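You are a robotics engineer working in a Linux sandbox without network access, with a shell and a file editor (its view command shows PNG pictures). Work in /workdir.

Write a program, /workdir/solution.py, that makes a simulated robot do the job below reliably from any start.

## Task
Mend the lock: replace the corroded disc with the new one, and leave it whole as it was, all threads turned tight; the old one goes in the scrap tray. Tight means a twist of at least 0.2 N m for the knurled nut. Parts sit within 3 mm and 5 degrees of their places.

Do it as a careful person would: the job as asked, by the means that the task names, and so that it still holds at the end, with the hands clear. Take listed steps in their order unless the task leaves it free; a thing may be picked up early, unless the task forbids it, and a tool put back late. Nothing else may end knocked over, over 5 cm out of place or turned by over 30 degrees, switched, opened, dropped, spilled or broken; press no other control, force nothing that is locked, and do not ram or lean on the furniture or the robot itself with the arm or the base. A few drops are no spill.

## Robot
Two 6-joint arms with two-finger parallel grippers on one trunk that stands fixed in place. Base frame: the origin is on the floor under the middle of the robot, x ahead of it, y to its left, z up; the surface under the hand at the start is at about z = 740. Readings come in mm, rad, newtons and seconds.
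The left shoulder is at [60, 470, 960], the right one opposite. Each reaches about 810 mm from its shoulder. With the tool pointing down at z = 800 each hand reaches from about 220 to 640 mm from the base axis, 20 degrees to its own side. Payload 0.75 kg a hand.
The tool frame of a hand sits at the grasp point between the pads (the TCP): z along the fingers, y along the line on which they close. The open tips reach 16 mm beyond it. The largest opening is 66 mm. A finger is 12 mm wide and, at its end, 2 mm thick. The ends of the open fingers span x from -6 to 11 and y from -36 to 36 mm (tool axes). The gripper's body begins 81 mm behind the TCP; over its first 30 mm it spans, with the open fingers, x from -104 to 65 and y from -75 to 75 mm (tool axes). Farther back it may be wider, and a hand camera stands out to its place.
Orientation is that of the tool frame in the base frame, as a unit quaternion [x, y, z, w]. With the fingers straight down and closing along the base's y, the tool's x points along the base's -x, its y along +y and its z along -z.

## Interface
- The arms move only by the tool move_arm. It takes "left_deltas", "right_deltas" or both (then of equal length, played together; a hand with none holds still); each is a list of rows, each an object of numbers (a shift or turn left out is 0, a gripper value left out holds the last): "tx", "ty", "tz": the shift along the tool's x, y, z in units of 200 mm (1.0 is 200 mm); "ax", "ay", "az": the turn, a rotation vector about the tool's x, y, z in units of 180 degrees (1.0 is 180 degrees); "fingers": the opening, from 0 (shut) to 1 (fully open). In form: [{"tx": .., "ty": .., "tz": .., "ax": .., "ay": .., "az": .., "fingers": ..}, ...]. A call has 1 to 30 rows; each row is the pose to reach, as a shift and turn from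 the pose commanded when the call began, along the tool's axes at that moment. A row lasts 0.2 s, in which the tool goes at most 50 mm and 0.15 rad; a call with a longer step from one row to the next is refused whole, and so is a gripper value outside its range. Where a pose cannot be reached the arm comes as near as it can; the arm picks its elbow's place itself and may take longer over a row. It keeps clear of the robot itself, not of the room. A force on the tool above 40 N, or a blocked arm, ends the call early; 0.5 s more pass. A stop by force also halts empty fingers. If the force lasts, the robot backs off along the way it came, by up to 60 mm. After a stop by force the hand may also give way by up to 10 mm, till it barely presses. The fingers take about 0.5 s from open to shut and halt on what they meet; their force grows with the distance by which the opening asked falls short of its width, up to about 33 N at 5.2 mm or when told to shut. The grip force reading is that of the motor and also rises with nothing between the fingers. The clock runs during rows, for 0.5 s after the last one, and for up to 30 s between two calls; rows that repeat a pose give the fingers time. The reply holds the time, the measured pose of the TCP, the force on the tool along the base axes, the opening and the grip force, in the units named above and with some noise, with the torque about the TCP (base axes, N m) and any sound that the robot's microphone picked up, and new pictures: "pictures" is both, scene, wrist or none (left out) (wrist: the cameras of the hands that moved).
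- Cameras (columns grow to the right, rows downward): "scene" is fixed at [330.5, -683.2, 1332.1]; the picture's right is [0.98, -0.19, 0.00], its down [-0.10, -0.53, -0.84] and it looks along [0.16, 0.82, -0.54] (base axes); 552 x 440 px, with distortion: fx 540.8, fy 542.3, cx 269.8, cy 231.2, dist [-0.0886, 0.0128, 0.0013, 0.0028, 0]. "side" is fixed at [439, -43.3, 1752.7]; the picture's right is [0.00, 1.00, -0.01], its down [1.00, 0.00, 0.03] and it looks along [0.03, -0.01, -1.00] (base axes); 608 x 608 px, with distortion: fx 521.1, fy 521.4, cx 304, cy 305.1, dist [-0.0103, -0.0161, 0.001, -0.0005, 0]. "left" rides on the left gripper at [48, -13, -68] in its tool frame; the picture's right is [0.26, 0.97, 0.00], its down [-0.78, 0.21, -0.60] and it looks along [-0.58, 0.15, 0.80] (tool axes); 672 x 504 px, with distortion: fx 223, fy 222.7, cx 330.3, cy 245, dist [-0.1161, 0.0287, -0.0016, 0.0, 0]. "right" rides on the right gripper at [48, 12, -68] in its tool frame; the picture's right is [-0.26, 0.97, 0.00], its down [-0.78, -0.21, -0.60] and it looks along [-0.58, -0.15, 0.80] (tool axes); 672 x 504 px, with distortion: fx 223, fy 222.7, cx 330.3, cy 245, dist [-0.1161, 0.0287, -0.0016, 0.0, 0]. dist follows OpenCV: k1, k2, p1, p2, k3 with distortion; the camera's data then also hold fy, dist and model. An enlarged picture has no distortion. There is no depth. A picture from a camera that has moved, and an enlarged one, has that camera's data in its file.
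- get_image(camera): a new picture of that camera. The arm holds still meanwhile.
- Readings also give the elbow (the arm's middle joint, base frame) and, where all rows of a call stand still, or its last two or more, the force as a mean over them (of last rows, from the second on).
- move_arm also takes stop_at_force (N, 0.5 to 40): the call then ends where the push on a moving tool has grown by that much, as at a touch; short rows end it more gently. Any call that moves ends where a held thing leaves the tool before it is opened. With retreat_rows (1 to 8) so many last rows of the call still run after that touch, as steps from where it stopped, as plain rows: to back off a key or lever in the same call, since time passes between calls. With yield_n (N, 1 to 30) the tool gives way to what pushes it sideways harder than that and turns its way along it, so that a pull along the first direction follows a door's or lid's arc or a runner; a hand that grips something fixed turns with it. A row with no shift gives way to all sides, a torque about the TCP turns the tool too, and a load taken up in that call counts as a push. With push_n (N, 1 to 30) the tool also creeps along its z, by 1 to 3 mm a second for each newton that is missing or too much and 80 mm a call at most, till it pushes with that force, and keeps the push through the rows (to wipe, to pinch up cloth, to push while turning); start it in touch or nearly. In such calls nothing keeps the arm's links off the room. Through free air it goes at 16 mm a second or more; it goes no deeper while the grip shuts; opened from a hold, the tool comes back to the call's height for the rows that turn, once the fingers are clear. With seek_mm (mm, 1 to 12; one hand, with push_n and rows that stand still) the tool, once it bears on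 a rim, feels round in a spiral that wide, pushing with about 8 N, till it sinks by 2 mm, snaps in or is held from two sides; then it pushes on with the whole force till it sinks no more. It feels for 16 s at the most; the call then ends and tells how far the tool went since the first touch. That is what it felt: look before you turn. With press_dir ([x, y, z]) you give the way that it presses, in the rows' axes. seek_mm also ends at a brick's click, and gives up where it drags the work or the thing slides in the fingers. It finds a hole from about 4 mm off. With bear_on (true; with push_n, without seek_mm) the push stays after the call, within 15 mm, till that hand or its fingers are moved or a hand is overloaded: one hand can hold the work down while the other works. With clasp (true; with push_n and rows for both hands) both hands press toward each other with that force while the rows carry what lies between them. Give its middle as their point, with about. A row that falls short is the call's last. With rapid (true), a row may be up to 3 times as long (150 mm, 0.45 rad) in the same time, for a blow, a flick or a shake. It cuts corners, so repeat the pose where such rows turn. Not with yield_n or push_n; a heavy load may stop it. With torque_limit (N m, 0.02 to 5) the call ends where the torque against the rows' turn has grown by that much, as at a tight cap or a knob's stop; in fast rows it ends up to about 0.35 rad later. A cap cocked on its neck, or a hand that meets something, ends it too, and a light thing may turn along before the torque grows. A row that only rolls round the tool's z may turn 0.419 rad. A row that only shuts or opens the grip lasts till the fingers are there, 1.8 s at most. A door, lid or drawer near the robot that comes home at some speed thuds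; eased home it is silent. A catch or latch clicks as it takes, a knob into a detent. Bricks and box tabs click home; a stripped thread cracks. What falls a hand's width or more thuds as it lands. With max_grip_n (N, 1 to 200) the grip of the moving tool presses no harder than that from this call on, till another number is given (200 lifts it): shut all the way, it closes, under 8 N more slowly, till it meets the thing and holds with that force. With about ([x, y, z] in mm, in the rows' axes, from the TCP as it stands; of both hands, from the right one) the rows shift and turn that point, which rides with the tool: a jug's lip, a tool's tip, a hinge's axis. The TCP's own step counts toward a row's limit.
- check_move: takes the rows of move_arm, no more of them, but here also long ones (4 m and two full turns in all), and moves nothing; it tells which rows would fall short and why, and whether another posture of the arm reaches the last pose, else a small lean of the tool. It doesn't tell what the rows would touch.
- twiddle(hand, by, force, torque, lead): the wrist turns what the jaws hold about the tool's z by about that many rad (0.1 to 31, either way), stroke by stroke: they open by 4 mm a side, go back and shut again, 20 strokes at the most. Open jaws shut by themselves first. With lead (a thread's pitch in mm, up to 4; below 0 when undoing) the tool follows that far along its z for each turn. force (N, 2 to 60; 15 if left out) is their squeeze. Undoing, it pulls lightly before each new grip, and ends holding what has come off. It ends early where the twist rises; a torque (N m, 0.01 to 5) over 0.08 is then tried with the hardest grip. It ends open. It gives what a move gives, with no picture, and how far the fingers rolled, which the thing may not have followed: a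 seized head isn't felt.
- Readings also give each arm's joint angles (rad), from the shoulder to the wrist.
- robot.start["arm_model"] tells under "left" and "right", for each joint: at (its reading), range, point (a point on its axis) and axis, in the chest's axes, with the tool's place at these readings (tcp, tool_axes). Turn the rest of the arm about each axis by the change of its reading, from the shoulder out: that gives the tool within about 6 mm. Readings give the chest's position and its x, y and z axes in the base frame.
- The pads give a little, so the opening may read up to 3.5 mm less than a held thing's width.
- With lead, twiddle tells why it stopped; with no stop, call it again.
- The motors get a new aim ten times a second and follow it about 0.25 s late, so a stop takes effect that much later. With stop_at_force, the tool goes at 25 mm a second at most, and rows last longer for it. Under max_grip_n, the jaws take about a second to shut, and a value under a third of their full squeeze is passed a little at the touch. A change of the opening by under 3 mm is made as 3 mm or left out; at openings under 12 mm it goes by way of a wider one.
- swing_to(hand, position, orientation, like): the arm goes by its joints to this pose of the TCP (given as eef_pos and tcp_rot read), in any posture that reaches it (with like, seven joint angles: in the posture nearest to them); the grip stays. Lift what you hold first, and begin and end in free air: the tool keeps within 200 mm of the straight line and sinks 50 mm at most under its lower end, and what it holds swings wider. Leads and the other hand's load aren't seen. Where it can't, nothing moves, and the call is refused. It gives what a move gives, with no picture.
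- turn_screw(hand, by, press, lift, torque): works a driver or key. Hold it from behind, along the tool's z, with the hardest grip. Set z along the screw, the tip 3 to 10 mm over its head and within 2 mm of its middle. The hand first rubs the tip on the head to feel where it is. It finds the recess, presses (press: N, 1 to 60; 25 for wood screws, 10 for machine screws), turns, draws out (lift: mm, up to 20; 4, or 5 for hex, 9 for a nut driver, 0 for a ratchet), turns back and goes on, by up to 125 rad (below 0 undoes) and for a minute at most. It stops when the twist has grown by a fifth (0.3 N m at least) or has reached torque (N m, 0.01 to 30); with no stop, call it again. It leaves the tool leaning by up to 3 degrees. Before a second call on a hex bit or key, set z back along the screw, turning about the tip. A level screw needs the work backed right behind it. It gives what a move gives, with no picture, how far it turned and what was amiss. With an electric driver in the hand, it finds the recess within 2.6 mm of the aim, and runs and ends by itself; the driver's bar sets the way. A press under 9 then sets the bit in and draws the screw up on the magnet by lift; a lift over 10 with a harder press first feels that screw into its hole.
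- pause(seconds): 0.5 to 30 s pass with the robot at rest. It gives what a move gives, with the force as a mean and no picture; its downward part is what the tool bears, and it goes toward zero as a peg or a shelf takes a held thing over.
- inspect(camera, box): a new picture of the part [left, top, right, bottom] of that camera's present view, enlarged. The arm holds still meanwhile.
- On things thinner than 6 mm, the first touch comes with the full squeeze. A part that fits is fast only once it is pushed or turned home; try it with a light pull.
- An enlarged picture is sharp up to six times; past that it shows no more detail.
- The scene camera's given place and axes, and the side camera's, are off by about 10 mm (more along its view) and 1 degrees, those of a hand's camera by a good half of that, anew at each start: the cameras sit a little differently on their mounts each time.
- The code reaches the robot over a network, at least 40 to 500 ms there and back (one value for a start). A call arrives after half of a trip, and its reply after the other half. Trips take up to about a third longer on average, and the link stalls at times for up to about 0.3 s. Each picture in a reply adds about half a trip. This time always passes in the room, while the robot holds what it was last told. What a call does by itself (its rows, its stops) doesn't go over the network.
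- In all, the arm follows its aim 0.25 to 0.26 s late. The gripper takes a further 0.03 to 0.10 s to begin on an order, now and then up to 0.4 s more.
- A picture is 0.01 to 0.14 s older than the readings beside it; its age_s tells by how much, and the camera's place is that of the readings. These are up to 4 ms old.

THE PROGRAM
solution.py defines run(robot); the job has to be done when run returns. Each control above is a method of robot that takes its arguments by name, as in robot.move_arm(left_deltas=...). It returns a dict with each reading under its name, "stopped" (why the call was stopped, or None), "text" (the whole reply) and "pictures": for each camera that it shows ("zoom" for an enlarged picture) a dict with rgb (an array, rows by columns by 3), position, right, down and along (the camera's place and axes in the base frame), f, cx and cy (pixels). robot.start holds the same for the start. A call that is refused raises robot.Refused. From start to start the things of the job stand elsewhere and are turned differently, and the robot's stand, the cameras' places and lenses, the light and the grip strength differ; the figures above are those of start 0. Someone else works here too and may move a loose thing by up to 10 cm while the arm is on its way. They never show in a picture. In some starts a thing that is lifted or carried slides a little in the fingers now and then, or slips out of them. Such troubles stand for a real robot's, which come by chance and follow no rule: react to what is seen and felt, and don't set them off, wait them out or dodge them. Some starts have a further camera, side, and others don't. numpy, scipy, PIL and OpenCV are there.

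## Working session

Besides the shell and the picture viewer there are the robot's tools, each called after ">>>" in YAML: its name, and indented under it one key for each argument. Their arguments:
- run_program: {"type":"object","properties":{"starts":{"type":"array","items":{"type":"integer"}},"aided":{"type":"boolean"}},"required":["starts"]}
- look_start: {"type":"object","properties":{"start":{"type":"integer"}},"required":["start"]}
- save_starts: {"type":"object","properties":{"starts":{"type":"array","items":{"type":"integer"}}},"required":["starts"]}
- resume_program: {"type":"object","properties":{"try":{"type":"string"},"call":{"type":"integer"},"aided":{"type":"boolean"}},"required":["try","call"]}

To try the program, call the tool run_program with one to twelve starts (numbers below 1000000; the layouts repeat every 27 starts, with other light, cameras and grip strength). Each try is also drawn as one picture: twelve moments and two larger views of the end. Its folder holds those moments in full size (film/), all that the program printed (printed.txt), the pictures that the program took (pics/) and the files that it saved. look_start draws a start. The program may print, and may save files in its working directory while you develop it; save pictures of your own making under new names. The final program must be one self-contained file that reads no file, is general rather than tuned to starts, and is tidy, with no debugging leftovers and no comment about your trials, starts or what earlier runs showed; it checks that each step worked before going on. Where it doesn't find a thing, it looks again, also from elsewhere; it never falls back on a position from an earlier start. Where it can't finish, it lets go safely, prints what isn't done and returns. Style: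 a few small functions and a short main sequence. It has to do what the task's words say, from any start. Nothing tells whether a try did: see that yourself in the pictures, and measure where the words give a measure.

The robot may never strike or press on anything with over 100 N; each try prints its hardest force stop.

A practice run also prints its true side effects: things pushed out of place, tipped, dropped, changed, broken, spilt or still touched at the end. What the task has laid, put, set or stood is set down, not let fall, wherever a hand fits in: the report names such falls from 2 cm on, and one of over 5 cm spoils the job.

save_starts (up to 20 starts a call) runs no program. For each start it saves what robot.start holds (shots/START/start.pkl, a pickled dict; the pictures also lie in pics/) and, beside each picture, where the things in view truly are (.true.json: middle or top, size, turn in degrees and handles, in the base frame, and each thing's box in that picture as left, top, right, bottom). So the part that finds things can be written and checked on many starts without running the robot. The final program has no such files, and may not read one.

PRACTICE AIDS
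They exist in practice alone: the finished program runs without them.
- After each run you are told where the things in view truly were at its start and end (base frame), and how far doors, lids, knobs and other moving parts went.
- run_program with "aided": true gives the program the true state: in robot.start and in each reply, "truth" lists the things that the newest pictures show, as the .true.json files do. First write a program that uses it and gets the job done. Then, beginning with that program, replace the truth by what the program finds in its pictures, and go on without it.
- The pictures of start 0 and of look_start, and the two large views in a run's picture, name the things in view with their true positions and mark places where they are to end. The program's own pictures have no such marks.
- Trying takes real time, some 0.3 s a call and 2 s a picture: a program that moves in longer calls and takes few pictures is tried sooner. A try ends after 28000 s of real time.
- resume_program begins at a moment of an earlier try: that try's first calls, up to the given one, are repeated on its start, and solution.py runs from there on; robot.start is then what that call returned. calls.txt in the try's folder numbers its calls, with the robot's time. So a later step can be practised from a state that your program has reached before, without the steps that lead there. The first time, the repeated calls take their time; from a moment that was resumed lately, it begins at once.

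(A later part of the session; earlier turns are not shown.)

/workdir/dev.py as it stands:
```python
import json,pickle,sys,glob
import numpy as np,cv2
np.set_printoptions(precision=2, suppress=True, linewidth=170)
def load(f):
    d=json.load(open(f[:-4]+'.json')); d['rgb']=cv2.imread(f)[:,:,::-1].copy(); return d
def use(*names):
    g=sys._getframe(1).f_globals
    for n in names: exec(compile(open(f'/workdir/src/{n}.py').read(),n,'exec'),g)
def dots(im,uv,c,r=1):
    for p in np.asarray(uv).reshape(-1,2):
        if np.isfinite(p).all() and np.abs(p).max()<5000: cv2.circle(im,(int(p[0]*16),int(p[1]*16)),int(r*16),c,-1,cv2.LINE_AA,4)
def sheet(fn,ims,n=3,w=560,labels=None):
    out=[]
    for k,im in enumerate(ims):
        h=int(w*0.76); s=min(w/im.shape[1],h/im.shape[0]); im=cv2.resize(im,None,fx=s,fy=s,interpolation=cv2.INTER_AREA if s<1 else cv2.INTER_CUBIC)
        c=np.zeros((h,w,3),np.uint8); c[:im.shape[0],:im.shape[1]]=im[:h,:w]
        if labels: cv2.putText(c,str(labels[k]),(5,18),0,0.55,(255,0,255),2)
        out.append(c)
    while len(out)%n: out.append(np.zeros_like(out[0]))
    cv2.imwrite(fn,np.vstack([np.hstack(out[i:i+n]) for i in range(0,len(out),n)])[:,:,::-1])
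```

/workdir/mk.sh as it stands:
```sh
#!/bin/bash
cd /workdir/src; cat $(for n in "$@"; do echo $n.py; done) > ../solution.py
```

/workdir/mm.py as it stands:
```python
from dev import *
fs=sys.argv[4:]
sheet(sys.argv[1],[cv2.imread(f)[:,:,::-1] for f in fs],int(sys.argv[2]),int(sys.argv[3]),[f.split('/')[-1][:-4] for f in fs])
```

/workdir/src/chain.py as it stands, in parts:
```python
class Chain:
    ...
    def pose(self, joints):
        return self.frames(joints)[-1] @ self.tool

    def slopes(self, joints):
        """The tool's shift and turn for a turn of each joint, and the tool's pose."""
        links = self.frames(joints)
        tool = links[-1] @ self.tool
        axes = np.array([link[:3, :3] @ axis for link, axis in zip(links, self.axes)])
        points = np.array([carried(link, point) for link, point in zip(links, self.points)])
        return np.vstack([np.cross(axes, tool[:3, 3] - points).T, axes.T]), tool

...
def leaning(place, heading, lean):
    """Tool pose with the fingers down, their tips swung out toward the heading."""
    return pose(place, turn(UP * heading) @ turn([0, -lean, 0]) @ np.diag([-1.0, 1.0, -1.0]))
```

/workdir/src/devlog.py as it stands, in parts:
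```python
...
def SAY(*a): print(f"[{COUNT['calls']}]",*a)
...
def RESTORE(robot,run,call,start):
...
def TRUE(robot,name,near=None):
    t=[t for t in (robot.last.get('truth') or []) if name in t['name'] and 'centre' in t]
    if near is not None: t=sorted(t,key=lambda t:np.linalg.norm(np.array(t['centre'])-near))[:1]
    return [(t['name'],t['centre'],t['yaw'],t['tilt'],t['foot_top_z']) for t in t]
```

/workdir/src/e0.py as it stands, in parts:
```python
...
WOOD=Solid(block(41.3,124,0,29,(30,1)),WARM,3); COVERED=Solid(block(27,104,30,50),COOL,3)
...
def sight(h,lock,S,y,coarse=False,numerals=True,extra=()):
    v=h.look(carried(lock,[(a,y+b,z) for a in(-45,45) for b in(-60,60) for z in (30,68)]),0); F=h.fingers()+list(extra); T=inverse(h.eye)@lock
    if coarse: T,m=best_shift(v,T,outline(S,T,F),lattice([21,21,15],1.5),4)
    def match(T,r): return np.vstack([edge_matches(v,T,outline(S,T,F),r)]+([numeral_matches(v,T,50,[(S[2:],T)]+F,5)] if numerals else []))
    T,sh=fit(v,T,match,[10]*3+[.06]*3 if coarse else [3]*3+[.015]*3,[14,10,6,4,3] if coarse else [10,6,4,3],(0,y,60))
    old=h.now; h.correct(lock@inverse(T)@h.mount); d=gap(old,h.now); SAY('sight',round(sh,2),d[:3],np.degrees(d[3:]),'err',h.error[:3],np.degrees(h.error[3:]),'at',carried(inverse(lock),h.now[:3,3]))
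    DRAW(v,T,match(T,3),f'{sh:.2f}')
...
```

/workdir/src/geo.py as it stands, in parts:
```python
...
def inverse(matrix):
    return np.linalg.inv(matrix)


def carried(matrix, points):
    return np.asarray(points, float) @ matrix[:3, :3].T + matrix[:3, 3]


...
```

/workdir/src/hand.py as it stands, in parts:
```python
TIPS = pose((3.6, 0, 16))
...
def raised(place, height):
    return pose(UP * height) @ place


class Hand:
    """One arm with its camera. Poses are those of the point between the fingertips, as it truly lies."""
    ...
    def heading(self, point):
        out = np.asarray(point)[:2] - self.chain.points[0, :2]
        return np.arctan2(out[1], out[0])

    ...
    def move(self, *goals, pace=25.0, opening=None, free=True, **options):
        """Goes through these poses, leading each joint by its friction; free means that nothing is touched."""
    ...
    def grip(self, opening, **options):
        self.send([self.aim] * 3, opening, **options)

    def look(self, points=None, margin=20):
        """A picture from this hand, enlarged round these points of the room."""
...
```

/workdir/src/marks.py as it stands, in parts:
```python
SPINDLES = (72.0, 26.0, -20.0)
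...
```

View /workdir/v/a.png

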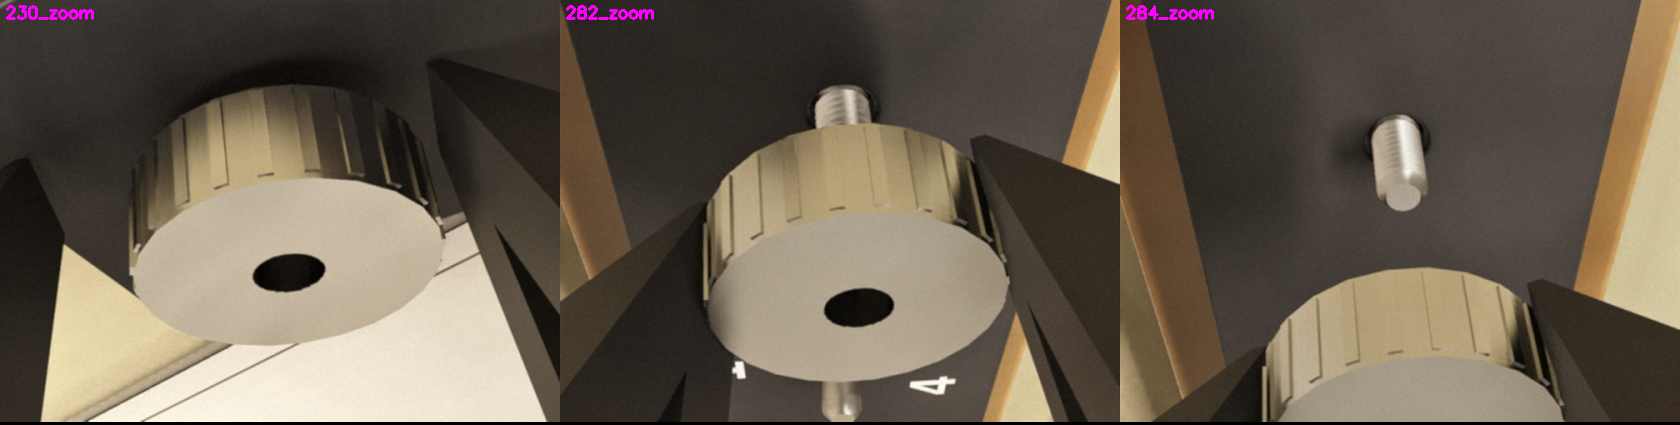

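```bash
cd /workdir; cat > src/e7.py <<'E'
def main(robot):
    L,R=RESTORE(robot,'011_start0',237,0); lock=pose([467,22.5,740]); VERBOSE[0]=True
    R.move(raised(R.now,40))
    p=np.array([390,-240,743.0]); G=leaning(p,R.heading(p)+0.5,0.33)
    R.move(raised(G,110),raised(G,12)); R.look([p+[0,0,8]],60); R.move(raised(G,-2),pace=3,free=False); SAY(TRUE(robot,'nut'))
    R.grip(44); R.move(raised(G,25),pace=10); R.look([p+[0,0,8]],60); SAY(TRUE(robot,'nut')); R.move(raised(G,110))
    S=[WOOD,COVERED]
    p=carried(lock,(0,0,36)); G=leaning(p,np.pi/2,0.5)
    R.move(raised(G,80),opening=66); sight(R,lock,S,0,True); R.move(raised(G,30)); sight(R,lock,S,10); R.move(G,pace=8); sight(R,lock,S,10)
    R.grip(0); R.look(); a=R.now
    R.move(raised(a,25),pace=4,free=False); SAY(TRUE(robot,'cover')); R.look(); R.move(raised(a,70)); R.look()
    p=np.array([360,-70,744.0]); G=leaning(p,np.pi/2,0.5)
    R.move(raised(G,100),raised(G,12)); R.look(); R.move(raised(G,-2),pace=3,free=False); SAY(TRUE(robot,'cover'))
    R.grip(66); R.move(raised(G,30),pace=10); R.look(); SAY(TRUE(robot,'cover')); R.move(raised(G,120))
    R.move(leaning((300,-300,930),0.5,0))
    robot.inspect(camera='scene',box=[215,235,335,340]); robot.inspect(camera='side',box=[250,265,390,370])
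    for k,y in enumerate(SPINDLES):
        p=carried(lock,(0,y,40)); G=leaning(p,L.heading(p),0.25)
        L.move(raised(G,60),opening=44); L.look(carried(lock,[(a,y+b,z) for a in(-45,45) for b in(-60,60) for z in (30,68)]),0)
        L.move(raised(G,30)); L.look([p],60)
    print(robot.last.get('truth'))
    L.move(raised(G,90))
E
./mk.sh geo edges marks chain hand devlog e0 e7
```

```text
(no output)
```

>>> resume_program:
  try: "011_start0"
  call: 237
  aided: true

```text
start 0: the program ran to its end; ended at 621 s after 43 calls; force stops 0; side effects: none; picture: runs/012_start0/film.png
truly, at the start (base frame, mm): disc middle [322.0, 194.0, 746.0], turned -169.0 degrees; lock cover middle [467.0, 22.0, 781.0], turned -90.0 degrees; knurled nut middle [467.0, -52.0, 797.0], turned -90.0 degrees; lock knob middle [467.0, 95.0, 799.0], turned -90.0 degrees; lock knob middle [467.0, 49.0, 799.0], turned -90.0 degrees; lock knob middle [467.0, 3.0, 799.0], turned -90.0 degrees; scrap top [553.0, 272.0, 744.0], turned -88.0 degrees; scrap tray middle [553.0, 272.0, 751.0], turned -88.0 degrees; leaflet middle [678.0, -100.0, 873.0], turned -75.0 degrees
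truly, at the end (base frame, mm): disc middle [467.0, 95.0, 779.0], turned -90.0 degrees; disc middle [322.0, 194.0, 746.0], turned -169.0 degrees; disc middle [467.0, 3.0, 779.0], turned -90.0 degrees; lock cover middle [361.0, -68.0, 749.0], turned -90.0 degrees; knurled nut middle [392.0, -237.0, 747.0], turned -34.0 degrees; lock knob middle [375.0, 188.0, 748.0], turned -91.0 degrees; lock knob middle [375.0, 127.0, 748.0], turned -93.0 degrees; lock knob middle [374.0, 68.0, 748.0], turned -93.0 degrees; corroded disc middle [467.0, 49.0, 779.0], turned -90.0 degrees; scrap top [553.0, 272.0, 744.0], turned -88.0 degrees; leaflet middle [678.0, -100.0, 873.0], turned -75.0 degrees; scrap tray middle [553.0, 272.0, 751.0], turned -88.0 degrees
8] l t608.9 p [465.48  93.71 837.83] lead [ 2. 11. -7. -3. -5. -2.] F [-4.   3.6  1.2] T [ 0.11  0.09 -0.03] w 43.9 0.0 
 [270] l t610.8 p [466.78  93.5  810.82] lead [  2.  11.  10.  -7. -10.  -0.] F [ 1.5 -1.1  1.9] T [ 0.05  0.09 -0.05] w 43.9 0.1 
 [272] l t612.9 p [467.66  49.7  837.32] lead [ 5.  6. -7. -7.  4.  5.] F [-6.1  6.2 -0.7] T [-0.09 -0.07  0.01] w 43.9 0.0 
 [274] l t614.6 p [467.51  48.45 811.82] lead [  5.   9.  13.  -3. -14.  -3.] F [ 1.6 -1.4  2.9] T [0.12 0.05 0.  ] w 43.9 0.1 
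 [276] l t616.7 p [466.39   3.4  839.52] lead [ 4.  8. -6. -5. -3.  3.] F [-6.9  7.3 -0.4] T [-0.05 -0.06  0.02] w 43.9 0.0 
 [278] l t618.5 p [466.48   2.27 808.91] lead [  0.   7.  10.   3. -11.  -0.] F [ 2.1 -2.6  1.8] T [0.07 0.06 0.  ] w 43.9 0.1 
[{'name': 'disc', 'centre': [467.0, 95.0, 779.0], 'size': [30.0, 30.0, 12.0], 'yaw': -90.0, 'tilt': 0, 'foot_top_z': [773.0, 785.0]}, {'name': 'disc', 'centre': [322.0, 194.0, 746.0], 'size': [30.0, 30.0, 12.0], 'yaw': -169.0, 'tilt': 0, 'foot_top_z': [740.0, 751.0]}, {'name': 'disc', 'centre': [467.0, 3.0, 779.0], 'size': [30.0, 30.0, 12.0], 'yaw': -90.0, 'tilt': 0, 'foot_top_z': [773.0, 785.0]}, {'name': 'lock cover', 'centre': [361.0, -68.0, 749.0], 'size': [208.0, 54.0, 18.0], 'yaw': -90.0, 'tilt': 0, 'foot_top_z': [740.0, 758.0]}, {'name': 'knurled nut', 'centre': [392.0, -237.0, 747.0], 'size': [28.0, 28.0, 14.0], 'yaw': -34.0, 'tilt': 0, 'foot_top_z': [740.0, 754.0]}, {'name': 'lock knob', 'centre': [375.0, 188.0, 748.0], 'size': [25.0, 25.0, 17.0], 'yaw': -91.0, 'tilt': 0, 'foot_top_z': [740.0, 757.0]}, {'name': 'lock knob', 'centre': [375.0, 127.0, 748.0], 'size': [25.0, 25.0, 17.0], 'yaw': -93.0, 'tilt': 0, 'foot_top_z': [740.0, 757.0]}, {'name': 'lock knob', 'centre': [374.0, 68.0, 748.0], 'size': [25.0, 25.0, 17.0], 'yaw': -93.0, 'tilt': 0, 'foot_top_z': [740.0, 757.0]}, {'name': 'corroded disc', 'centre': [467.0, 49.0, 779.0], 'size': [30.0, 30.0, 12.0], 'yaw': -90.0, 'tilt': 0, 'foot_top_z': [773.0, 785.0]}, {'name': 'scrap', 'top': [553.0, 272.0, 744.0], 'size': [114.0, 84.0], 'yaw': -88.0}, {'name': 'leaflet', 'centre': [678.0, -100.0, 873.0], 'size': [420.0, 193.0, 265.0], 'yaw': -75.0, 'tilt': 0, 'foot_top_z': [740.0, 1005.0]}, {'name': 'scrap tray', 'centre': [553.0, 272.0, 751.0], 'size': [120.0, 90.0,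 22.0], 'yaw': -88.0, 'tilt': 0, 'foot_top_z': [740.0, 762.0]}]
 [280] l t621.0 p [468.85   3.33 871.51] lead [ -1. -36.  -3.  -1.  -1.   6.] F [-0.9  1.3 -3.4] T [-0.1  -0.04 -0.01] w 43.9 0.0
```

```bash
cd /workdir; cut -c1-200 runs/012_start0/printed.txt; ls runs/012_start0/pics/*.png
```

```text
 [238] r t553.8 p [470.47 -50.71 863.25] lead [ -2. -46.  12.  -4. -10.   2.] F [-1.  -0.6 -3.5] T [ 0.14 -0.06 -0.03] w 26.6 33.2 
 [239] r t558.4 p [ 391.94 -240.14  756.6 ] lead [  4.  12.  11. -30. -12.  32.] F [1.1 1.  1.5] T [ 0.03  0.13 -0.02] w 26.6 33.6 
 [241] r t561.3 p [ 390.45 -237.63  743.2 ] lead [  3.  16.   8. -38.  -8.  29.] F [ 0.2 -1.   7.6] T [-0.05  0.26  0.1 ] w 26.6 32.2 
[241] [('knurled nut', [392.0, -237.0, 747.0], -34.0, 1, [740.0, 754.0])]
 [242] r t564.2 p [ 390.45 -238.65  742.99] lead [  2.  17.   9. -11.  -9.   2.] F [-0.3 -1.4 -0.3] T [0.01 0.09 0.03] w 43.6 0.0 
 [243] r t566.2 p [ 391.96 -238.1   774.91] lead [ -2. -23.  -2. -22.  -1.  18.] F [ 1.1  0.3 -3.1] T [ 0.   -0.03  0.  ] w 43.6 0.0 
[244] [('knurled nut', [392.0, -237.0, 747.0], -34.0, 0, [740.0, 754.0])]
 [245] r t568.6 p [ 389.52 -241.01  857.2 ] lead [  7. -18. -10. -21.   1.  21.] F [ 0.2 -0.5 -3.2] T [ 0.03 -0.13 -0.07] w 43.6 0.0 
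 [246] r t572.7 p [467.27  21.95 851.12] lead [ 3.  4.  3.  2. -4. -0.] F [-8.4 -7.6 -0.1] T [ 0.09 -0.07 -0.06] w 65.9 0.1 
[247] sight 0.87 [-0.66 -0.9   1.69] [ 0.22 -0.22  0.47] err [-1.23  0.81  2.49] [ 1.06 -0.04 -0.71] at [  0.8   -0.01 113.81]
 [248] r t575.9 p [469.1   21.5  804.23] lead [ -1.   3.  19.   1. -12.  -3.] F [1.8 1.5 1.6] T [-0.12  0.1   0.08] w 65.9 0.2 
[249] sight 0.63 [ 0.46 -0.31 -0.04] [-0.13  0.62  0.11] err [-1.12  0.27  2.45] [ 1.39  0.5  -0.6 ] at [ 3.35 -0.09 63.95]
 [250] r t578.5 p [467.12  21.81 775.53] lead [ 3.  9.  8.  1. -4. -1.] F [1.8 1.9 2. ] T [-0.1   0.09  0.05] w 65.9 0.0 
[251] sight 0.7 [-0.3  -0.46  0.16] [0.21 0.12 0.01] err [-1.66  0.15  2.61] [ 1.63  0.44 -0.59] at [ 0.66  0.17 35.69]
 [252] r t580.7 p [465.37  22.04 774.68] lead [ 1.  8.  8. -1. -5. -0.] F [-0.6 -2.5  4.6] T [0.04 0.12 0.07] w 53.3 33.2 
 [254] r t583.9 p [466.25  21.54 793.83] lead [  0. -42.   6.  -6.  -6.   7.] F [ 2.3  3.4 -3.9] T [ 0.13 -0.09 -0.06] w 53.3 32.5 
[254] [('lock cover', [467.0, 22.0, 800.0], -90.0, 1, [790.0, 810.0])]
 [256] r t585.9 p [468.15  18.64 836.7 ] lead [ -1. -41.  -1.  -2.  -4.   0.] F [-0.2 -1.7 -3. ] T [ 0.12 -0.06 -0.06] w 53.3 33.0 
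 [258] r t590.3 p [359.39 -70.43 756.87] lead [ 2. 11.  4.  6. -9. -6.] F [ 0.3 -0.7  2. ] T [-0.03  0.08  0.03] w 53.3 33.1 
 [260] r t593.4 p [359.46 -70.01 744.  ] lead [ 1. 17.  0. -7. -3. 10.] F [-2.4 -3.9  6.5] T [-0.09  0.23  0.15] w 53.3 32.9 
[260] [('lock cover', [361.0, -68.0, 750.0], -90.0, 0, [740.0, 759.0])]
 [261] r t595.8 p [360.13 -70.14 744.1 ] lead [ 2. 16.  4. -1. -6.  1.] F [-1.4 -1.2  0.5] T [ 0.03 -0.11 -0.1 ] w 65.9 0.0 
 [262] r t597.6 p [360.08 -70.68 777.39] lead [  2. -25.  -5.  -2.  -2.  -1.] F [ 0.  -0.9 -2.7] T [ 0.06 -0.08 -0.07] w 65.9 0.0 
[263] [('lock cover', [361.0, -68.0, 749.0], -90.0, 0, [740.0, 758.0])]
 [264] r t599.9 p [358.19 -70.18 863.49] lead [ -1. -24. -12.  -4.   9.   3.] F [-0.5  0.4 -3.2] T [ 0.06 -0.11 -0.06] w 65.9 0.0 
 [265] r t604.4 p [ 298.74 -299.97  932.63] lead [ -2. -11.   5.  -8.   8.   6.] F [ 4.2  3.6 -0.3] T [ 0.12 -0.08 -0.02] w 65.9 0.1 
 [268] l t608.9 p [465.48  93.71 837.83] lead [ 2. 11. -7. -3. -5. -2.] F [-4.   3.6  1.2] T [ 0.11  0.09 -0.03] w 43.9 0.0 
 [270] l t610.8 p [466.78  93.5  810.82] lead [  2.  11.  10.  -7. -10.  -0.] F [ 1.5 -1.1  1.9] T [ 0.05  0.09 -0.05] w 43.9 0.1 
 [272] l t612.9 p [467.66  49.7  837.32] lead [ 5.  6. -7. -7.  4.  5.] F [-6.1  6.2 -0.7] T [-0.09 -0.07  0.01] w 43.9 0.0 
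 [274] l t614.6 p [467.51  48.45 811.82] lead [  5.   9.  13.  -3. -14.  -3.] F [ 1.6 -1.4  2.9] T [0.12 0.05 0.  ] w 43.9 0.1 
 [276] l t616.7 p [466.39   3.4  839.52] lead [ 4.  8. -6. -5. -3.  3.] F [-6.9  7.3 -0.4] T [-0.05 -0.06  0.02] w 43.9 0.0 
 [278] l t618.5 p [466.48   2.27 808.91] lead [  0.   7.  10.   3. -11.  -0.] F [ 2.1 -2.6  1.8] T [0.07 0.06 0.  ] w 43.9 0.1 
[{'name': 'disc', 'centre': [467.0, 95.0, 779.0], 'size': [30.0, 30.0, 12.0], 'yaw': -90.0, 'tilt': 0, 'foot_top_z': [773.0, 785.0]}, {'name': 'disc', 'centre': [322.0, 194.0, 746.0], 'size': [30.0, 3
 [280] l t621.0 p [468.85   3.33 871.51] lead [ -1. -36.  -3.  -1.  -1.   6.] F [-0.9  1.3 -3.4] T [-0.1  -0.04 -0.01] w 43.9 0.0 
runs/012_start0/pics/282_zoom.png
runs/012_start0/pics/285_zoom.png
runs/012_start0/pics/289_zoom.png
runs/012_start0/pics/292_zoom.png
runs/012_start0/pics/295_zoom.png
runs/012_start0/pics/297_zoom.png
runs/012_start0/pics/299_right.png
runs/012_start0/pics/301_right.png
runs/012_start0/pics/303_right.png
runs/012_start0/pics/305_right.png
runs/012_start0/pics/309_right.png
runs/012_start0/pics/312_zoom.png
runs/012_start0/pics/313_zoom.png
runs/012_start0/pics/316_zoom.png
runs/012_start0/pics/318_zoom.png
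runs/012_start0/pics/320_zoom.png
runs/012_start0/pics/322_zoom.png
runs/012_start0/pics/324_zoom.png
runs/012_start0/pics/326_zoom.png
```

```bash
cd /workdir; P=runs/012_start0/pics; python3 mm.py v/a.png 3 640 $P/312_zoom.png $P/313_zoom.png $P/316_zoom.png $P/318_zoom.png $P/320_zoom.png $P/322_zoom.png $P/324_zoom.png $P/326_zoom.png $P/303_right.png
```

```text
(no output)
```

View /workdir/v/a.png

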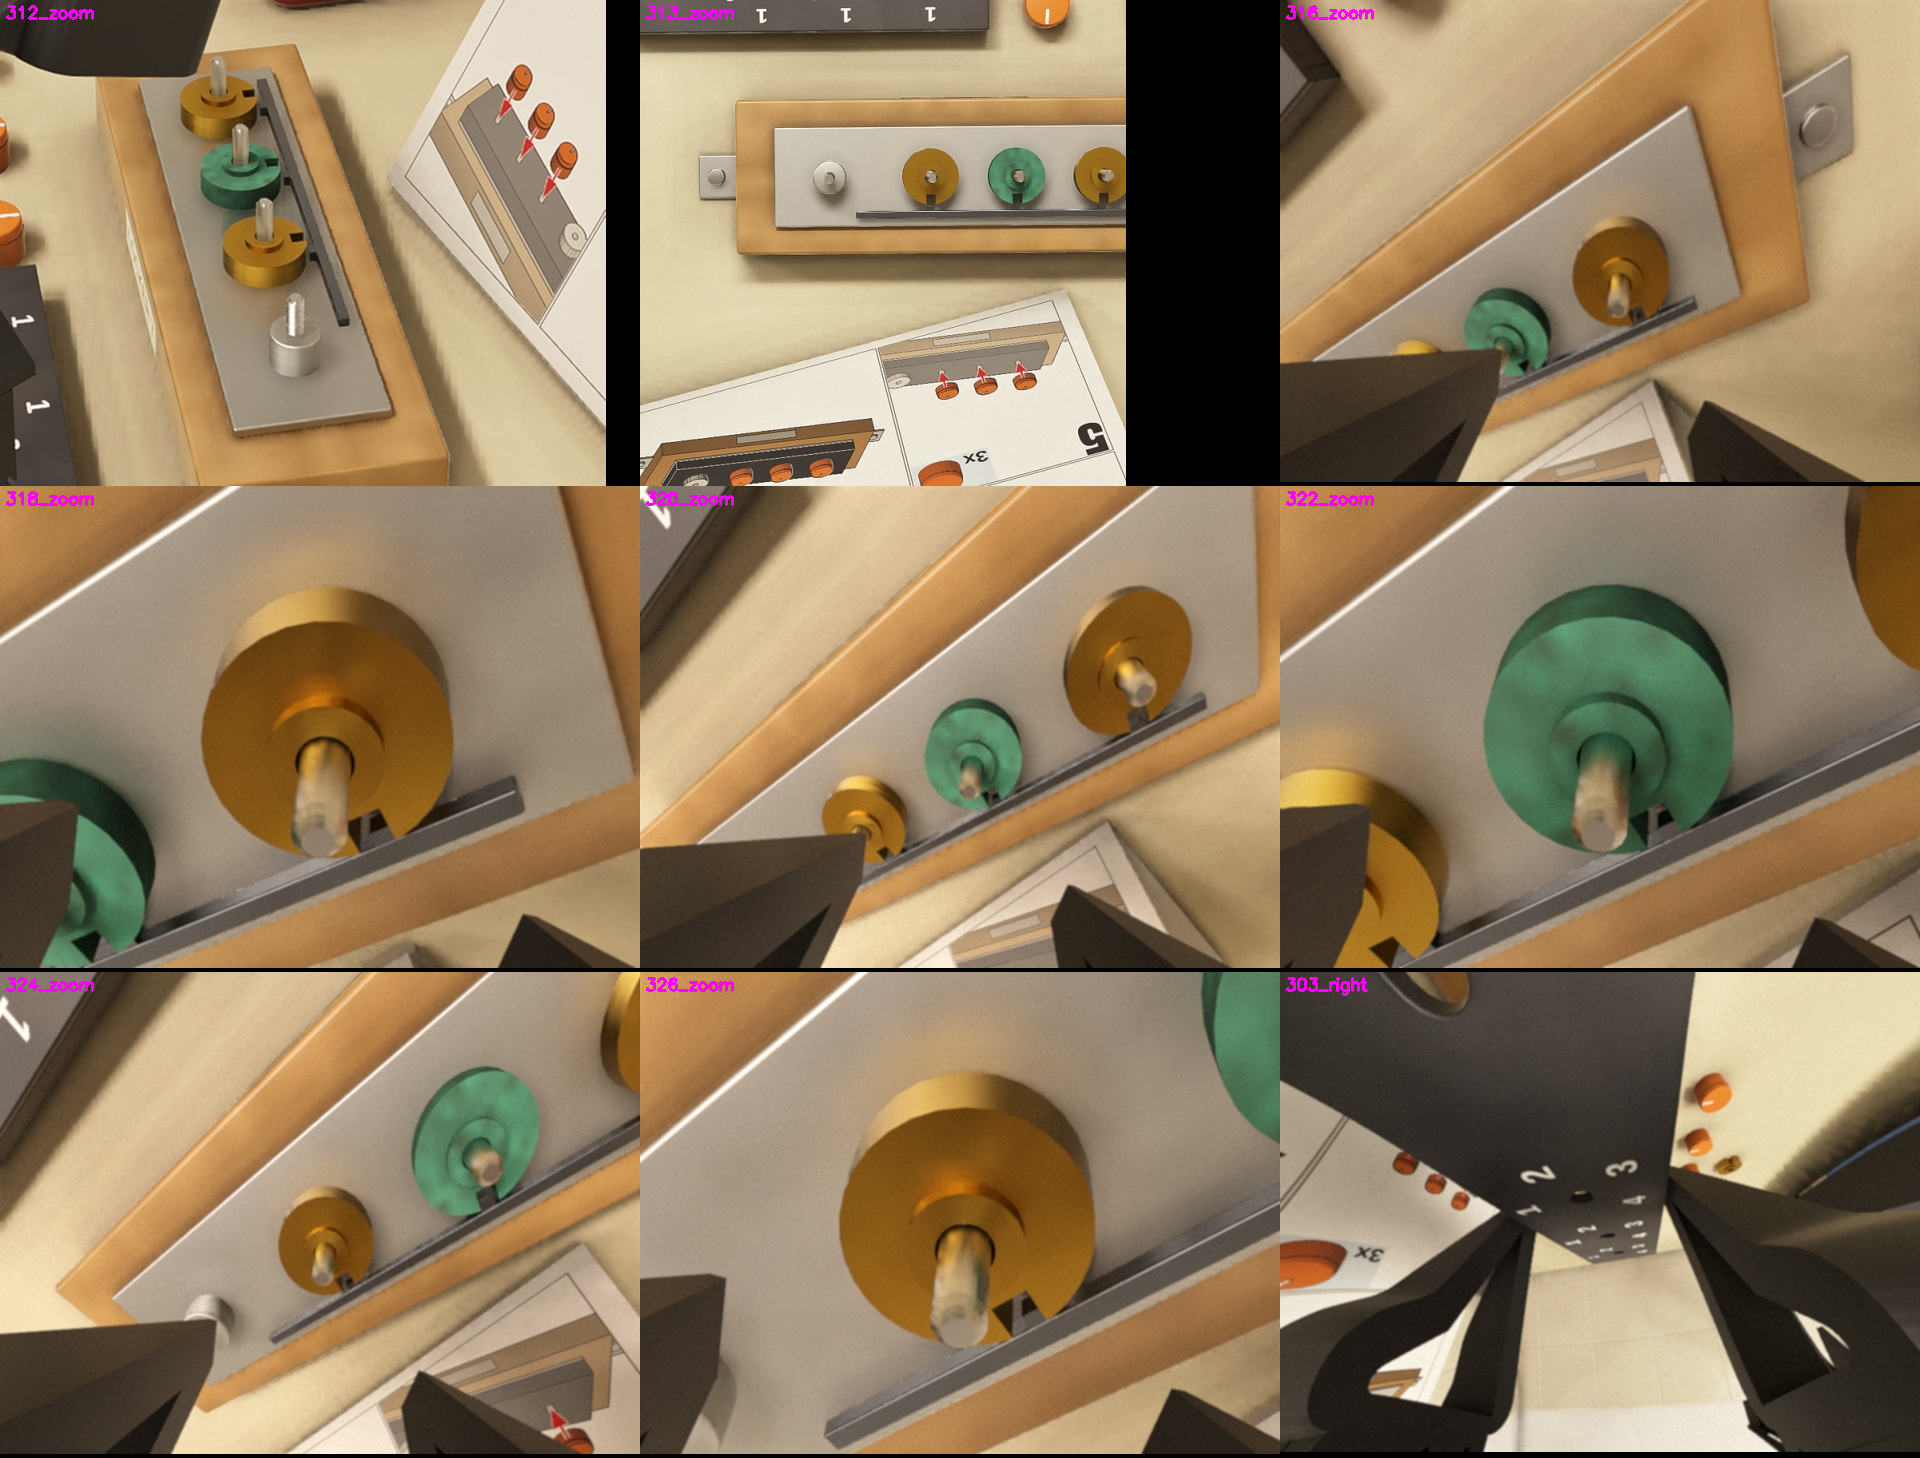

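```bash
cd /workdir; P=runs/012_start0/pics; python3 - <<'E'
import cv2,numpy as np
P='runs/012_start0/pics/'
a=cv2.imread(P+'312_zoom.png');b=cv2.imread(P+'313_zoom.png');print(a.shape,b.shape)
h,w=a.shape[:2]
A=cv2.resize(a[int(h*.08):int(h*.8),int(w*.22):int(w*.7)],None,fx=3,fy=3,interpolation=cv2.INTER_CUBIC)
h,w=b.shape[:2]
B=cv2.resize(b[int(h*.2):int(h*.55),int(w*.25):],None,fx=2.4,fy=2.4,interpolation=cv2.INTER_CUBIC)
H=max(A.shape[0],B.shape[0]);o=np.zeros((H,A.shape[1]+B.shape[1],3),np.uint8);o[:A.shape[0],:A.shape[1]]=A;o[:B.shape[0],A.shape[1]:]=B
cv2.imwrite('v/a.png',o)
E
```

```text
(443, 552, 3) (608, 608, 3)
```

View /workdir/v/a.png

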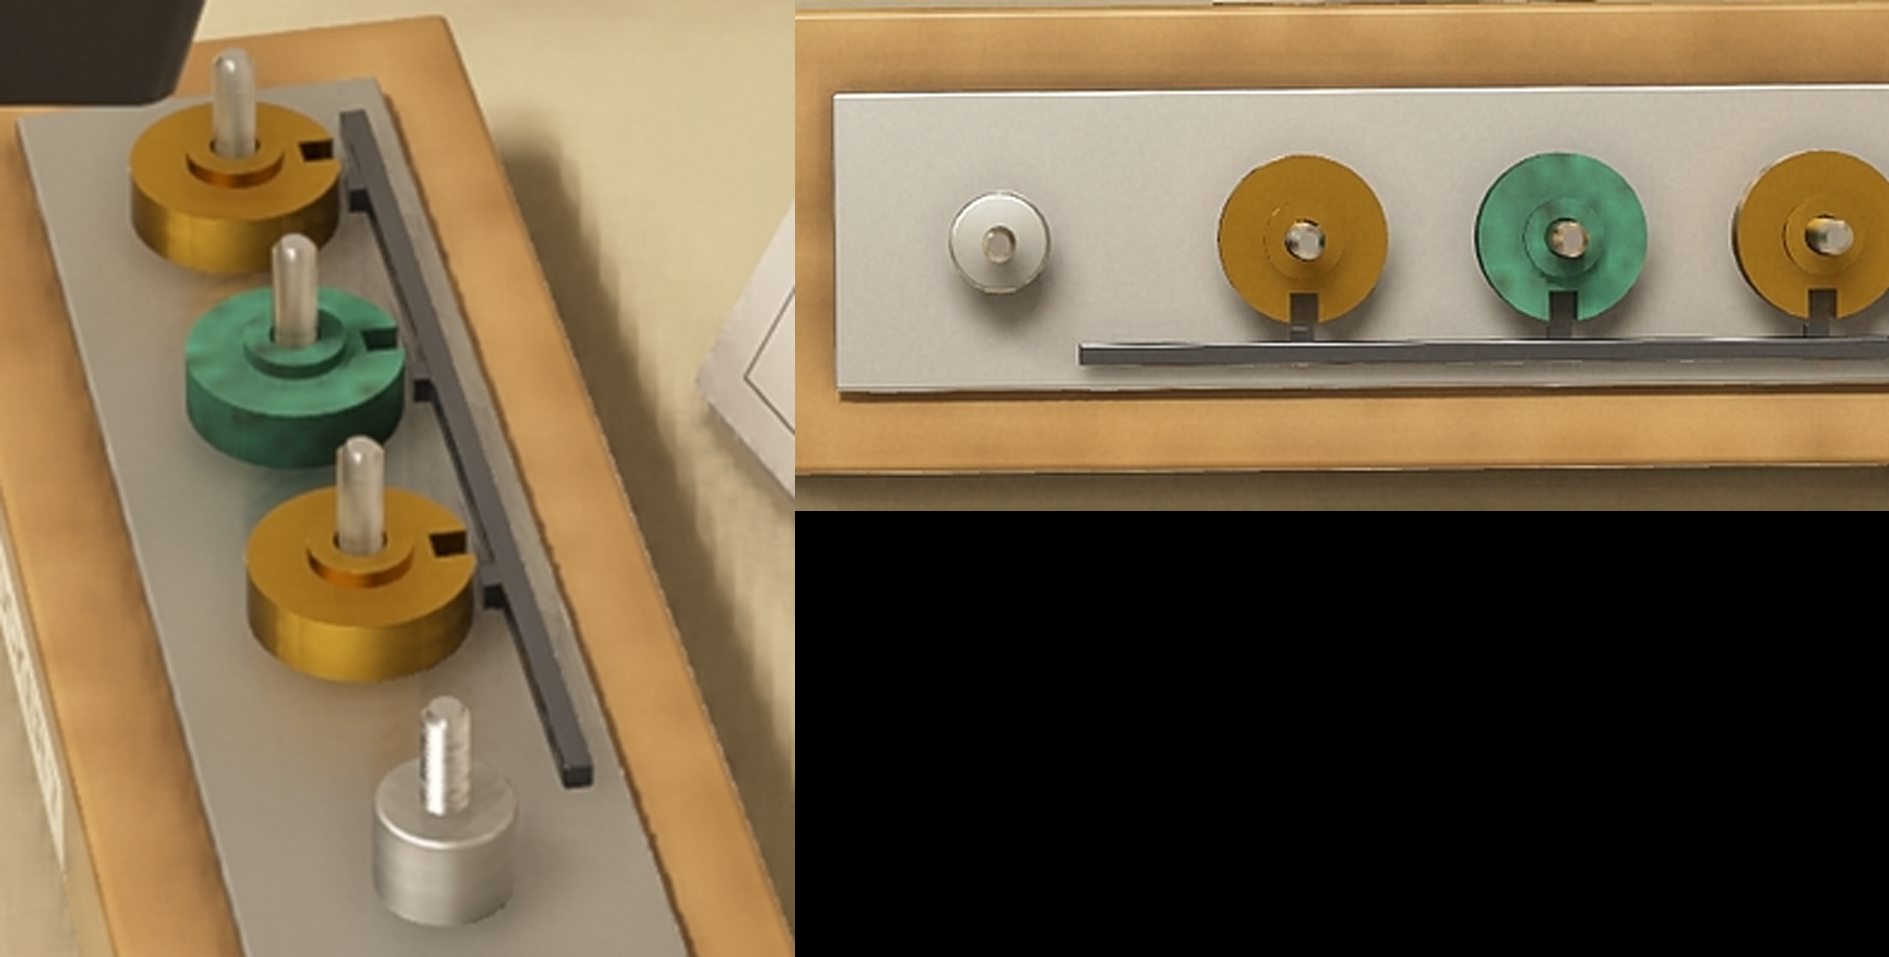

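```bash
cd /workdir; cat an9.py; cat > an10.py <<'E'
from dev import *
use('geo','edges','marks','chain','hand')
class Rb: start=pickle.load(open('shots/0/start.pkl','rb'))
H={s:Hand(Rb,s) for s in('left','right')}
log=pickle.load(open('runs/012_start0/log.pkl','rb'))
for side in H:
    h=H[side]; X=[];Y=[];Q=[]
    for e in log:
        if e['kind']=='send' and e['side']==side:
            J,tool=h.chain.slopes(e['joints']); tcp=(tool@inverse(TIPS))[:3,3]
            T=e['torque']+np.cross(tcp-tool[:3,3],e['force'])/1000
            tau=-(J[:3].T@e['force']/1000+J[3:].T@T)
            X.append(e['aim']-e['joints']);Y.append(tau);Q.append(np.r_[e['joints'],tool[:3,3]])
    X,Y,Q=map(np.array,(X,Y,Q)); print(side,len(X))
    for j in range(6):
        reach=np.hypot(Q[:,6]-60,abs(Q[:,7])-470 if 0 else Q[:,7]-(470 if side=='left' else -470))
        A=np.c_[Y[:,j],np.ones(len(X)),(reach-580)/100]
        c,*_=np.linalg.lstsq(A,X[:,j]*1e3,rcond=None); r=X[:,j]*1e3-A@c
        A2=np.c_[X[:,j],np.ones(len(X)),(reach-580)/100]; c2,*_=np.linalg.lstsq(A2,Y[:,j],rcond=None)
        print(j,'mrad per Nm',c,'res',r.std().round(2),'K',c2[0].round(1),'tau pct',np.percentile(Y[:,j],[2,15,50,85,98]))
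E
python3 an10.py; python3 - <<'E'
import json,numpy as np
for s in range(27):
    T={}
    for c in ('side','scene','left','right'):
        try:
            for t in json.load(open(f'/workdir/shots/{s}/pics/000_{c}.true.json'))['things']: T.setdefault(t['name'],t)
        except FileNotFoundError: pass
    d=np.array(T['disc']['centre']); lf=T['leaflet']; a=np.radians(lf['yaw']); u=np.array([np.cos(a),np.sin(a)]); n=np.array([-u[1],u[0]])
    rel=d[:2]-lf['centre'][:2]; lk=np.array(T['lock cover']['centre']); rl=lk[:2]-lf['centre'][:2]
    print(s,d[:2],'yaw',T['disc']['yaw'],'L',round(np.hypot(d[0]-60,d[1]-470)),'R',round(np.hypot(d[0]-60,d[1]+470)),'lock y',lk[1],'leaf',lf['centre'][:2],lf['yaw'],'disc along',round(rel@u),'front',round(-rel@n-96),'lock front',round(-rl@n-96),'tray',T['scrap tray']['centre'][:2],T['scrap tray']['yaw'],[k for k in T if k not in('disc','leaflet','lock cover','scrap tray','scrap','lock knob','knurled nut')])
E
```

```text
from dev import *
use('geo','edges','chain','marks')
def camT(s):
    M=np.array([[0.256*s,0.967,0],[-0.776,0.206*s,-0.596],[-0.576,0.153*s,0.803]]).T
    return pose([47.6,-12.7*s,-67.6],Rotation.from_matrix(M).as_matrix())
TIP=pose([3.6,0,16])
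def handeye(f,s,w):
    v=View(load(f)); E=finger_edges(w); T,m=best_shift(v,inverse(camT(s))@TIP,E,lattice([16,14,18],1.5),4)
    T,sh=fit(v,T,lambda T,r:edge_matches(v,T,E,r),[10,10,10,.005,.005,.005],[8,5,3,2]); print('hand',inverse(T)[:3,3],m,sh); return T
def model(g):
    wx,wy,wz,wb,r1,z1,r2,z2,r3,z3,nr=g
    return [Solid(block(wx,wy,0,wz-wb,(wz,wb)),WARM,3),Solid(block(27,104,30,50),COOL,3),Solid(drum((nr,50),(nr,64),y=STUD)),Solid(drum((nr,63.99),(nr,64),y=STUD),PALE,opaque=False)]+[Solid(drum((r1,51),(r1,z1),(r2,z2),(r3,z3),y=y),WARM) for y in SPINDLES]
g0=np.array([42,124,30,1,12.5,61,12,66,11,67,13.7])
def lockfit(v,T,S,F,coarse=True,lee=(10,.06)):
    if coarse: T,m=best_shift(v,T,outline(S,T,F),lattice([21,21,15],1.5),4)
    def match(T,r): return np.vstack([edge_matches(v,T,outline(S,T,F),r),numeral_matches(v,T,50,[(S[2:],T)]+F,5)])
    T,sh=fit(v,T,match,[lee[0]]*3+[lee[1]]*3,[14,10,6,4,3] if coarse else [3,3],(0,0,60))
    return T,sh,match(T,3)
if __name__=='__main__':
    H={1:handeye('runs/006_start0/pics/006_zoom.png',1,65.9),-1:handeye('runs/006_start0/pics/021_zoom.png',-1,65.9)}
    data=[(f'runs/006_start0/pics/{n:03d}_zoom.png',s,H[s]) for n,s in ((40,1),(44,1),(47,1),(51,1),(55,1),(63,-1))]
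    fs=sorted(glob.glob('runs/007_start4/pics/*zoom.png')); H4=handeye(fs[0],1,65.9); data+=[(f,1,H4) for f in fs[1:20:6]]
    S=model(g0); V=[];ims=[]
    for f,s,h in data:
        v=View(load(f)); tip=v.read@inverse(camT(s))@TIP; F=fingers_in_view(h,66)
        T,sh,m=lockfit(v,h@inverse(tip)@pose([467,22.5,740]),S,F); V.append([v,T,F,tip,h])
        d=gap(tip,pose([467,22.5,740])@inverse(T)@h); print(f[-12:],round(sh,2),d[:3],np.degrees(d[3:]))
    g=g0.copy()
    for it in range(4):
        # coordinate descent on the shape
        for k in range(len(g)):
            def cost(gk):
                gg=g.copy();gg[k]=gk;S=model(gg);c=[]
                for v,T,F,_,_ in V:
                    m=edge_matches(v,T,outline([S[0]] if k<4 else S[3:4] if k==10 else S[4:],T,F+([(S[1:],T)] if k<4 else [])),4); c+=list(m[:,7]/(1+misses(v,T,m)**2))
                return np.mean(c)
            c=g[k]+np.array([-1,-.4,-.15,0,.15,.4,1])*(1 if it<2 else .4); g[k]=c[np.argmax([cost(x) for x in c])]
        S=model(g); print(g)
        for e in V: e[1],sh,m=lockfit(e[0],e[1],S,e[2],False)
    for v,T,F,tip,h in V:
        T,sh,m=lockfit(v,T,S,F,False); d=gap(tip,pose([467,22.5,740])@inverse(T)@h); print(round(sh,2),d[:3],np.degrees(d[3:]))
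        im=v.rgb.copy(); ok=(m[:,7]>0)&(np.abs(misses(v,T,m))<1.5); uv=v.pixels(carried(T,m[:,:3])); dots(im,uv[ok],(0,255,0)); dots(im,uv[~ok],(255,0,0)); ims.append(im)
    sheet('v/a.png',[ims[i] for i in (0,2,4,6)],2,700)
left 80
0 mrad per Nm [2.35 0.36 0.34] res 2.45 K 36.4 tau pct [-0.63 -0.37  0.06  0.3   0.67]
1 mrad per Nm [  6.41 -11.46  -5.17] res 19.33 K 38.7 tau pct [-2.63 -1.52 -0.05  1.31  4.41]
2 mrad per Nm [4.53 2.4  0.41] res 5.35 K 130.5 tau pct [-2.5  -1.64  0.21  1.62  2.41]
3 mrad per Nm [-1.24 -1.4   1.37] res 3.71 K -0.8 tau pct [-0.18 -0.07  0.02  0.1   0.18]
4 mrad per Nm [ 0.91 -2.24  0.52] res 8.14 K 13.7 tau pct [-1.83 -0.93  0.14  1.18  2.27]
5 mrad per Nm [ 7.33  1.43 -1.02] res 4.28 K 0.2 tau pct [-0.05 -0.02  0.01  0.03  0.04]
right 142
0 mrad per Nm [ 3.01  0.54 -0.5 ] res 1.98 K 165.0 tau pct [-1.54 -0.74  0.04  0.66  1.12]
1 mrad per Nm [ 5.39 -0.75  1.07] res 17.48 K 78.3 tau pct [-9.71 -2.16 -1.03  0.23  2.49]
2 mrad per Nm [2.79 3.07 1.85] res 5.61 K 124.4 tau pct [-4.54 -2.67 -1.99  0.19  2.09]
3 mrad per Nm [ 4.25 -5.32  4.67] res 4.25 K 4.5 tau pct [-0.25 -0.11  0.01  0.15  0.33]
4 mrad per Nm [0.64 0.46 0.4 ] res 6.37 K 19.5 tau pct [-2.09 -1.73 -0.55  0.71  1.69]
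5 mrad per Nm [55.42  4.29 -4.66] res 5.5 K 2.0 tau pct [-0.07 -0.04 -0.01  0.03  0.07]
0 [322. 194.] yaw -169.0 L 381 R 714 lock y 22.0 leaf [678.0, -100.0] -75.0 disc along -376 front 172 lock front 76 tray [553.0, 272.0] -88.0 []
1 [ 277. -110.] yaw -108.0 L 619 R 420 lock y 72.0 leaf [746.0, 110.0] -87.0 disc along 195 front 384 lock front 185 tray [411.0, 363.0] -109.0 []
2 [ 517. -255.] yaw 178.0 L 857 R 505 lock y 23.0 leaf [719.0, 52.0] -108.0 disc along 354 front 1 lock front 135 tray [387.0, 233.0] -61.0 []
3 [ 401. -229.] yaw 157.0 L 778 R 418 lock y 22.0 leaf [780.0, -88.0] -99.0 disc along 199 front 256 lock front 230 tray [512.0, 274.0] -52.0 []Traceback (most recent call last):
  File "<stdin>", line 8, in <module>
KeyError: 'leaflet'
```

```bash
cd /workdir; cat > list2.py <<'E'
import json,numpy as np
def things(s):
    T={}
    for c in ('side','scene','left','right'):
        try:
            for t in json.load(open(f'/workdir/shots/{s}/pics/000_{c}.true.json'))['things']: T.setdefault(t['name'],t)
        except FileNotFoundError: pass
    return T
if __name__=='__main__':
  for s in range(27):
    T=things(s); d=np.array(T['disc']['centre']); lk=np.array(T['lock cover']['centre']); x=''
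    if 'leaflet' in T:
        lf=T['leaflet']; a=np.radians(lf['yaw']); u=np.array([np.cos(a),np.sin(a)]); n=np.array([-u[1],u[0]])
        rel=d[:2]-lf['centre'][:2]; rl=lk[:2]-lf['centre'][:2]
        x=('leaf',lf['centre'][:2],lf['yaw'],'disc along',round(rel@u),'front',round(-rel@n-96),'lock front',round(-rl@n-96))
    print(s,d[:2],'yaw',T['disc']['yaw'],'L',round(np.hypot(d[0]-60,d[1]-470)),'R',round(np.hypot(d[0]-60,d[1]+470)),'lock y',lk[1],*x,'tray',T['scrap tray']['centre'][:2],T['scrap tray']['yaw'],[k for k in T if k not in('disc','leaflet','lock cover','scrap tray','scrap','lock knob','knurled nut')])
E
python3 list2.py; python3 mm.py v/a.png 5 400 $(for s in 1 2 3 4 5 6 7 8 9 10 11 12 13 14 15 16 17 18 19 20; do echo shots/$s/pics/000_scene.png; done)
```

```text
0 [322. 194.] yaw -169.0 L 381 R 714 lock y 22.0 leaf [678.0, -100.0] -75.0 disc along -376 front 172 lock front 76 tray [553.0, 272.0] -88.0 []
1 [ 277. -110.] yaw -108.0 L 619 R 420 lock y 72.0 leaf [746.0, 110.0] -87.0 disc along 195 front 384 lock front 185 tray [411.0, 363.0] -109.0 []
2 [ 517. -255.] yaw 178.0 L 857 R 505 lock y 23.0 leaf [719.0, 52.0] -108.0 disc along 354 front 1 lock front 135 tray [387.0, 233.0] -61.0 []
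3 [ 401. -229.] yaw 157.0 L 778 R 418 lock y 22.0 leaf [780.0, -88.0] -99.0 disc along 199 front 256 lock front 230 tray [512.0, 274.0] -52.0 []
4 [ 294. -137.] yaw -87.0 L 651 R 407 lock y 22.0 tray [474.0, 341.0] -120.0 []
5 [553.  17.] yaw -146.0 L 670 R 693 lock y 22.0 tray [411.0, 283.0] -126.0 []
6 [329. -19.] yaw -92.0 L 558 R 525 lock y 72.0 tray [413.0, 360.0] -115.0 []
7 [ 458. -182.] yaw -117.0 L 764 R 491 lock y 22.0 leaf [750.0, 49.0] -94.0 disc along 251 front 179 lock front 184 tray [440.0, 276.0] -55.0 []
8 [559. 113.] yaw -176.0 L 614 R 767 lock y 22.0 leaf [738.0, 45.0] -86.0 disc along -80 front 78 lock front 176 tray [385.0, 306.0] -76.0 []
9 [267. -39.] yaw 79.0 L 549 R 478 lock y 22.0 leaf [692.0, 148.0] -108.0 disc along 309 front 250 lock front 79 tray [448.0, 292.0] -89.0 []
10 [296.  94.] yaw -15.0 L 444 R 611 lock y 22.0 leaf [806.0, 123.0] -95.0 disc along 73 front 410 lock front 233 tray [429.0, 310.0] -58.0 []
11 [ 421. -192.] yaw -147.0 L 754 R 456 lock y 23.0 leaf [699.0, 139.0] -106.0 disc along 395 front 80 lock front 95 tray [427.0, 288.0] -104.0 []
12 [564. -82.] yaw 159.0 L 747 R 636 lock y 22.0 tray [374.0, 270.0] -74.0 []
13 [ 289. -123.] yaw 163.0 L 636 R 416 lock y 23.0 tray [508.0, 336.0] -91.0 []
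14 [ 422. -163.] yaw 141.0 L 729 R 475 lock y 23.0 tray [532.0, 272.0] -114.0 []
15 [ 545. -141.] yaw 14.0 L 780 R 586 lock y 22.0 leaf [733.0, -3.0] -74.0 disc along 81 front 123 lock front 153 tray [440.0, 270.0] -52.0 []
16 [557.  17.] yaw -46.0 L 672 R 696 lock y 22.0 tray [410.0, 278.0] -85.0 []
17 [ 463. -232.] yaw -166.0 L 809 R 468 lock y 23.0 tray [425.0, 271.0] -116.0 []
18 [ 514. -132.] yaw -151.0 L 754 R 566 lock y 22.0 leaf [712.0, 63.0] -83.0 disc along 169 front 124 lock front 152 tray [422.0, 298.0] -89.0 []
19 [ 615. -213.] yaw 58.0 L 880 R 612 lock y 23.0 leaf [731.0, 135.0] -87.0 disc along 341 front 38 lock front 173 tray [437.0, 287.0] -96.0 []
20 [ 544. -136.] yaw 34.0 L 776 R 588 lock y 22.0 tray [491.0, 315.0] -91.0 []
21 [ 517. -165.] yaw 51.0 L 782 R 549 lock y 22.0 leaf [706.0, -97.0] -75.0 disc along 17 front 104 lock front 104 tray [454.0, 255.0] -89.0 []
22 [249.  56.] yaw -113.0 L 455 R 559 lock y 22.0 tray [434.0, 269.0] -104.0 []
23 [348.  11.] yaw -144.0 L 542 R 561 lock y 73.0 tray [443.0, 331.0] -96.0 []
24 [ 549. -296.] yaw 173.0 L 909 R 519 lock y 22.0 leaf [745.0, 66.0] -73.0 disc along 289 front 197 lock front 183 tray [372.0, 247.0] -88.0 []
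25 [ 434. -165.] yaw -76.0 L 737 R 483 lock y 23.0 tray [445.0, 341.0] -53.0 []
26 [ 394. -158.] yaw -168.0 L 711 R 457 lock y 22.0 leaf [752.0, 137.0] -76.0 disc along 200 front 323 lock front 208 tray [359.0, 263.0] -102.0 []
```

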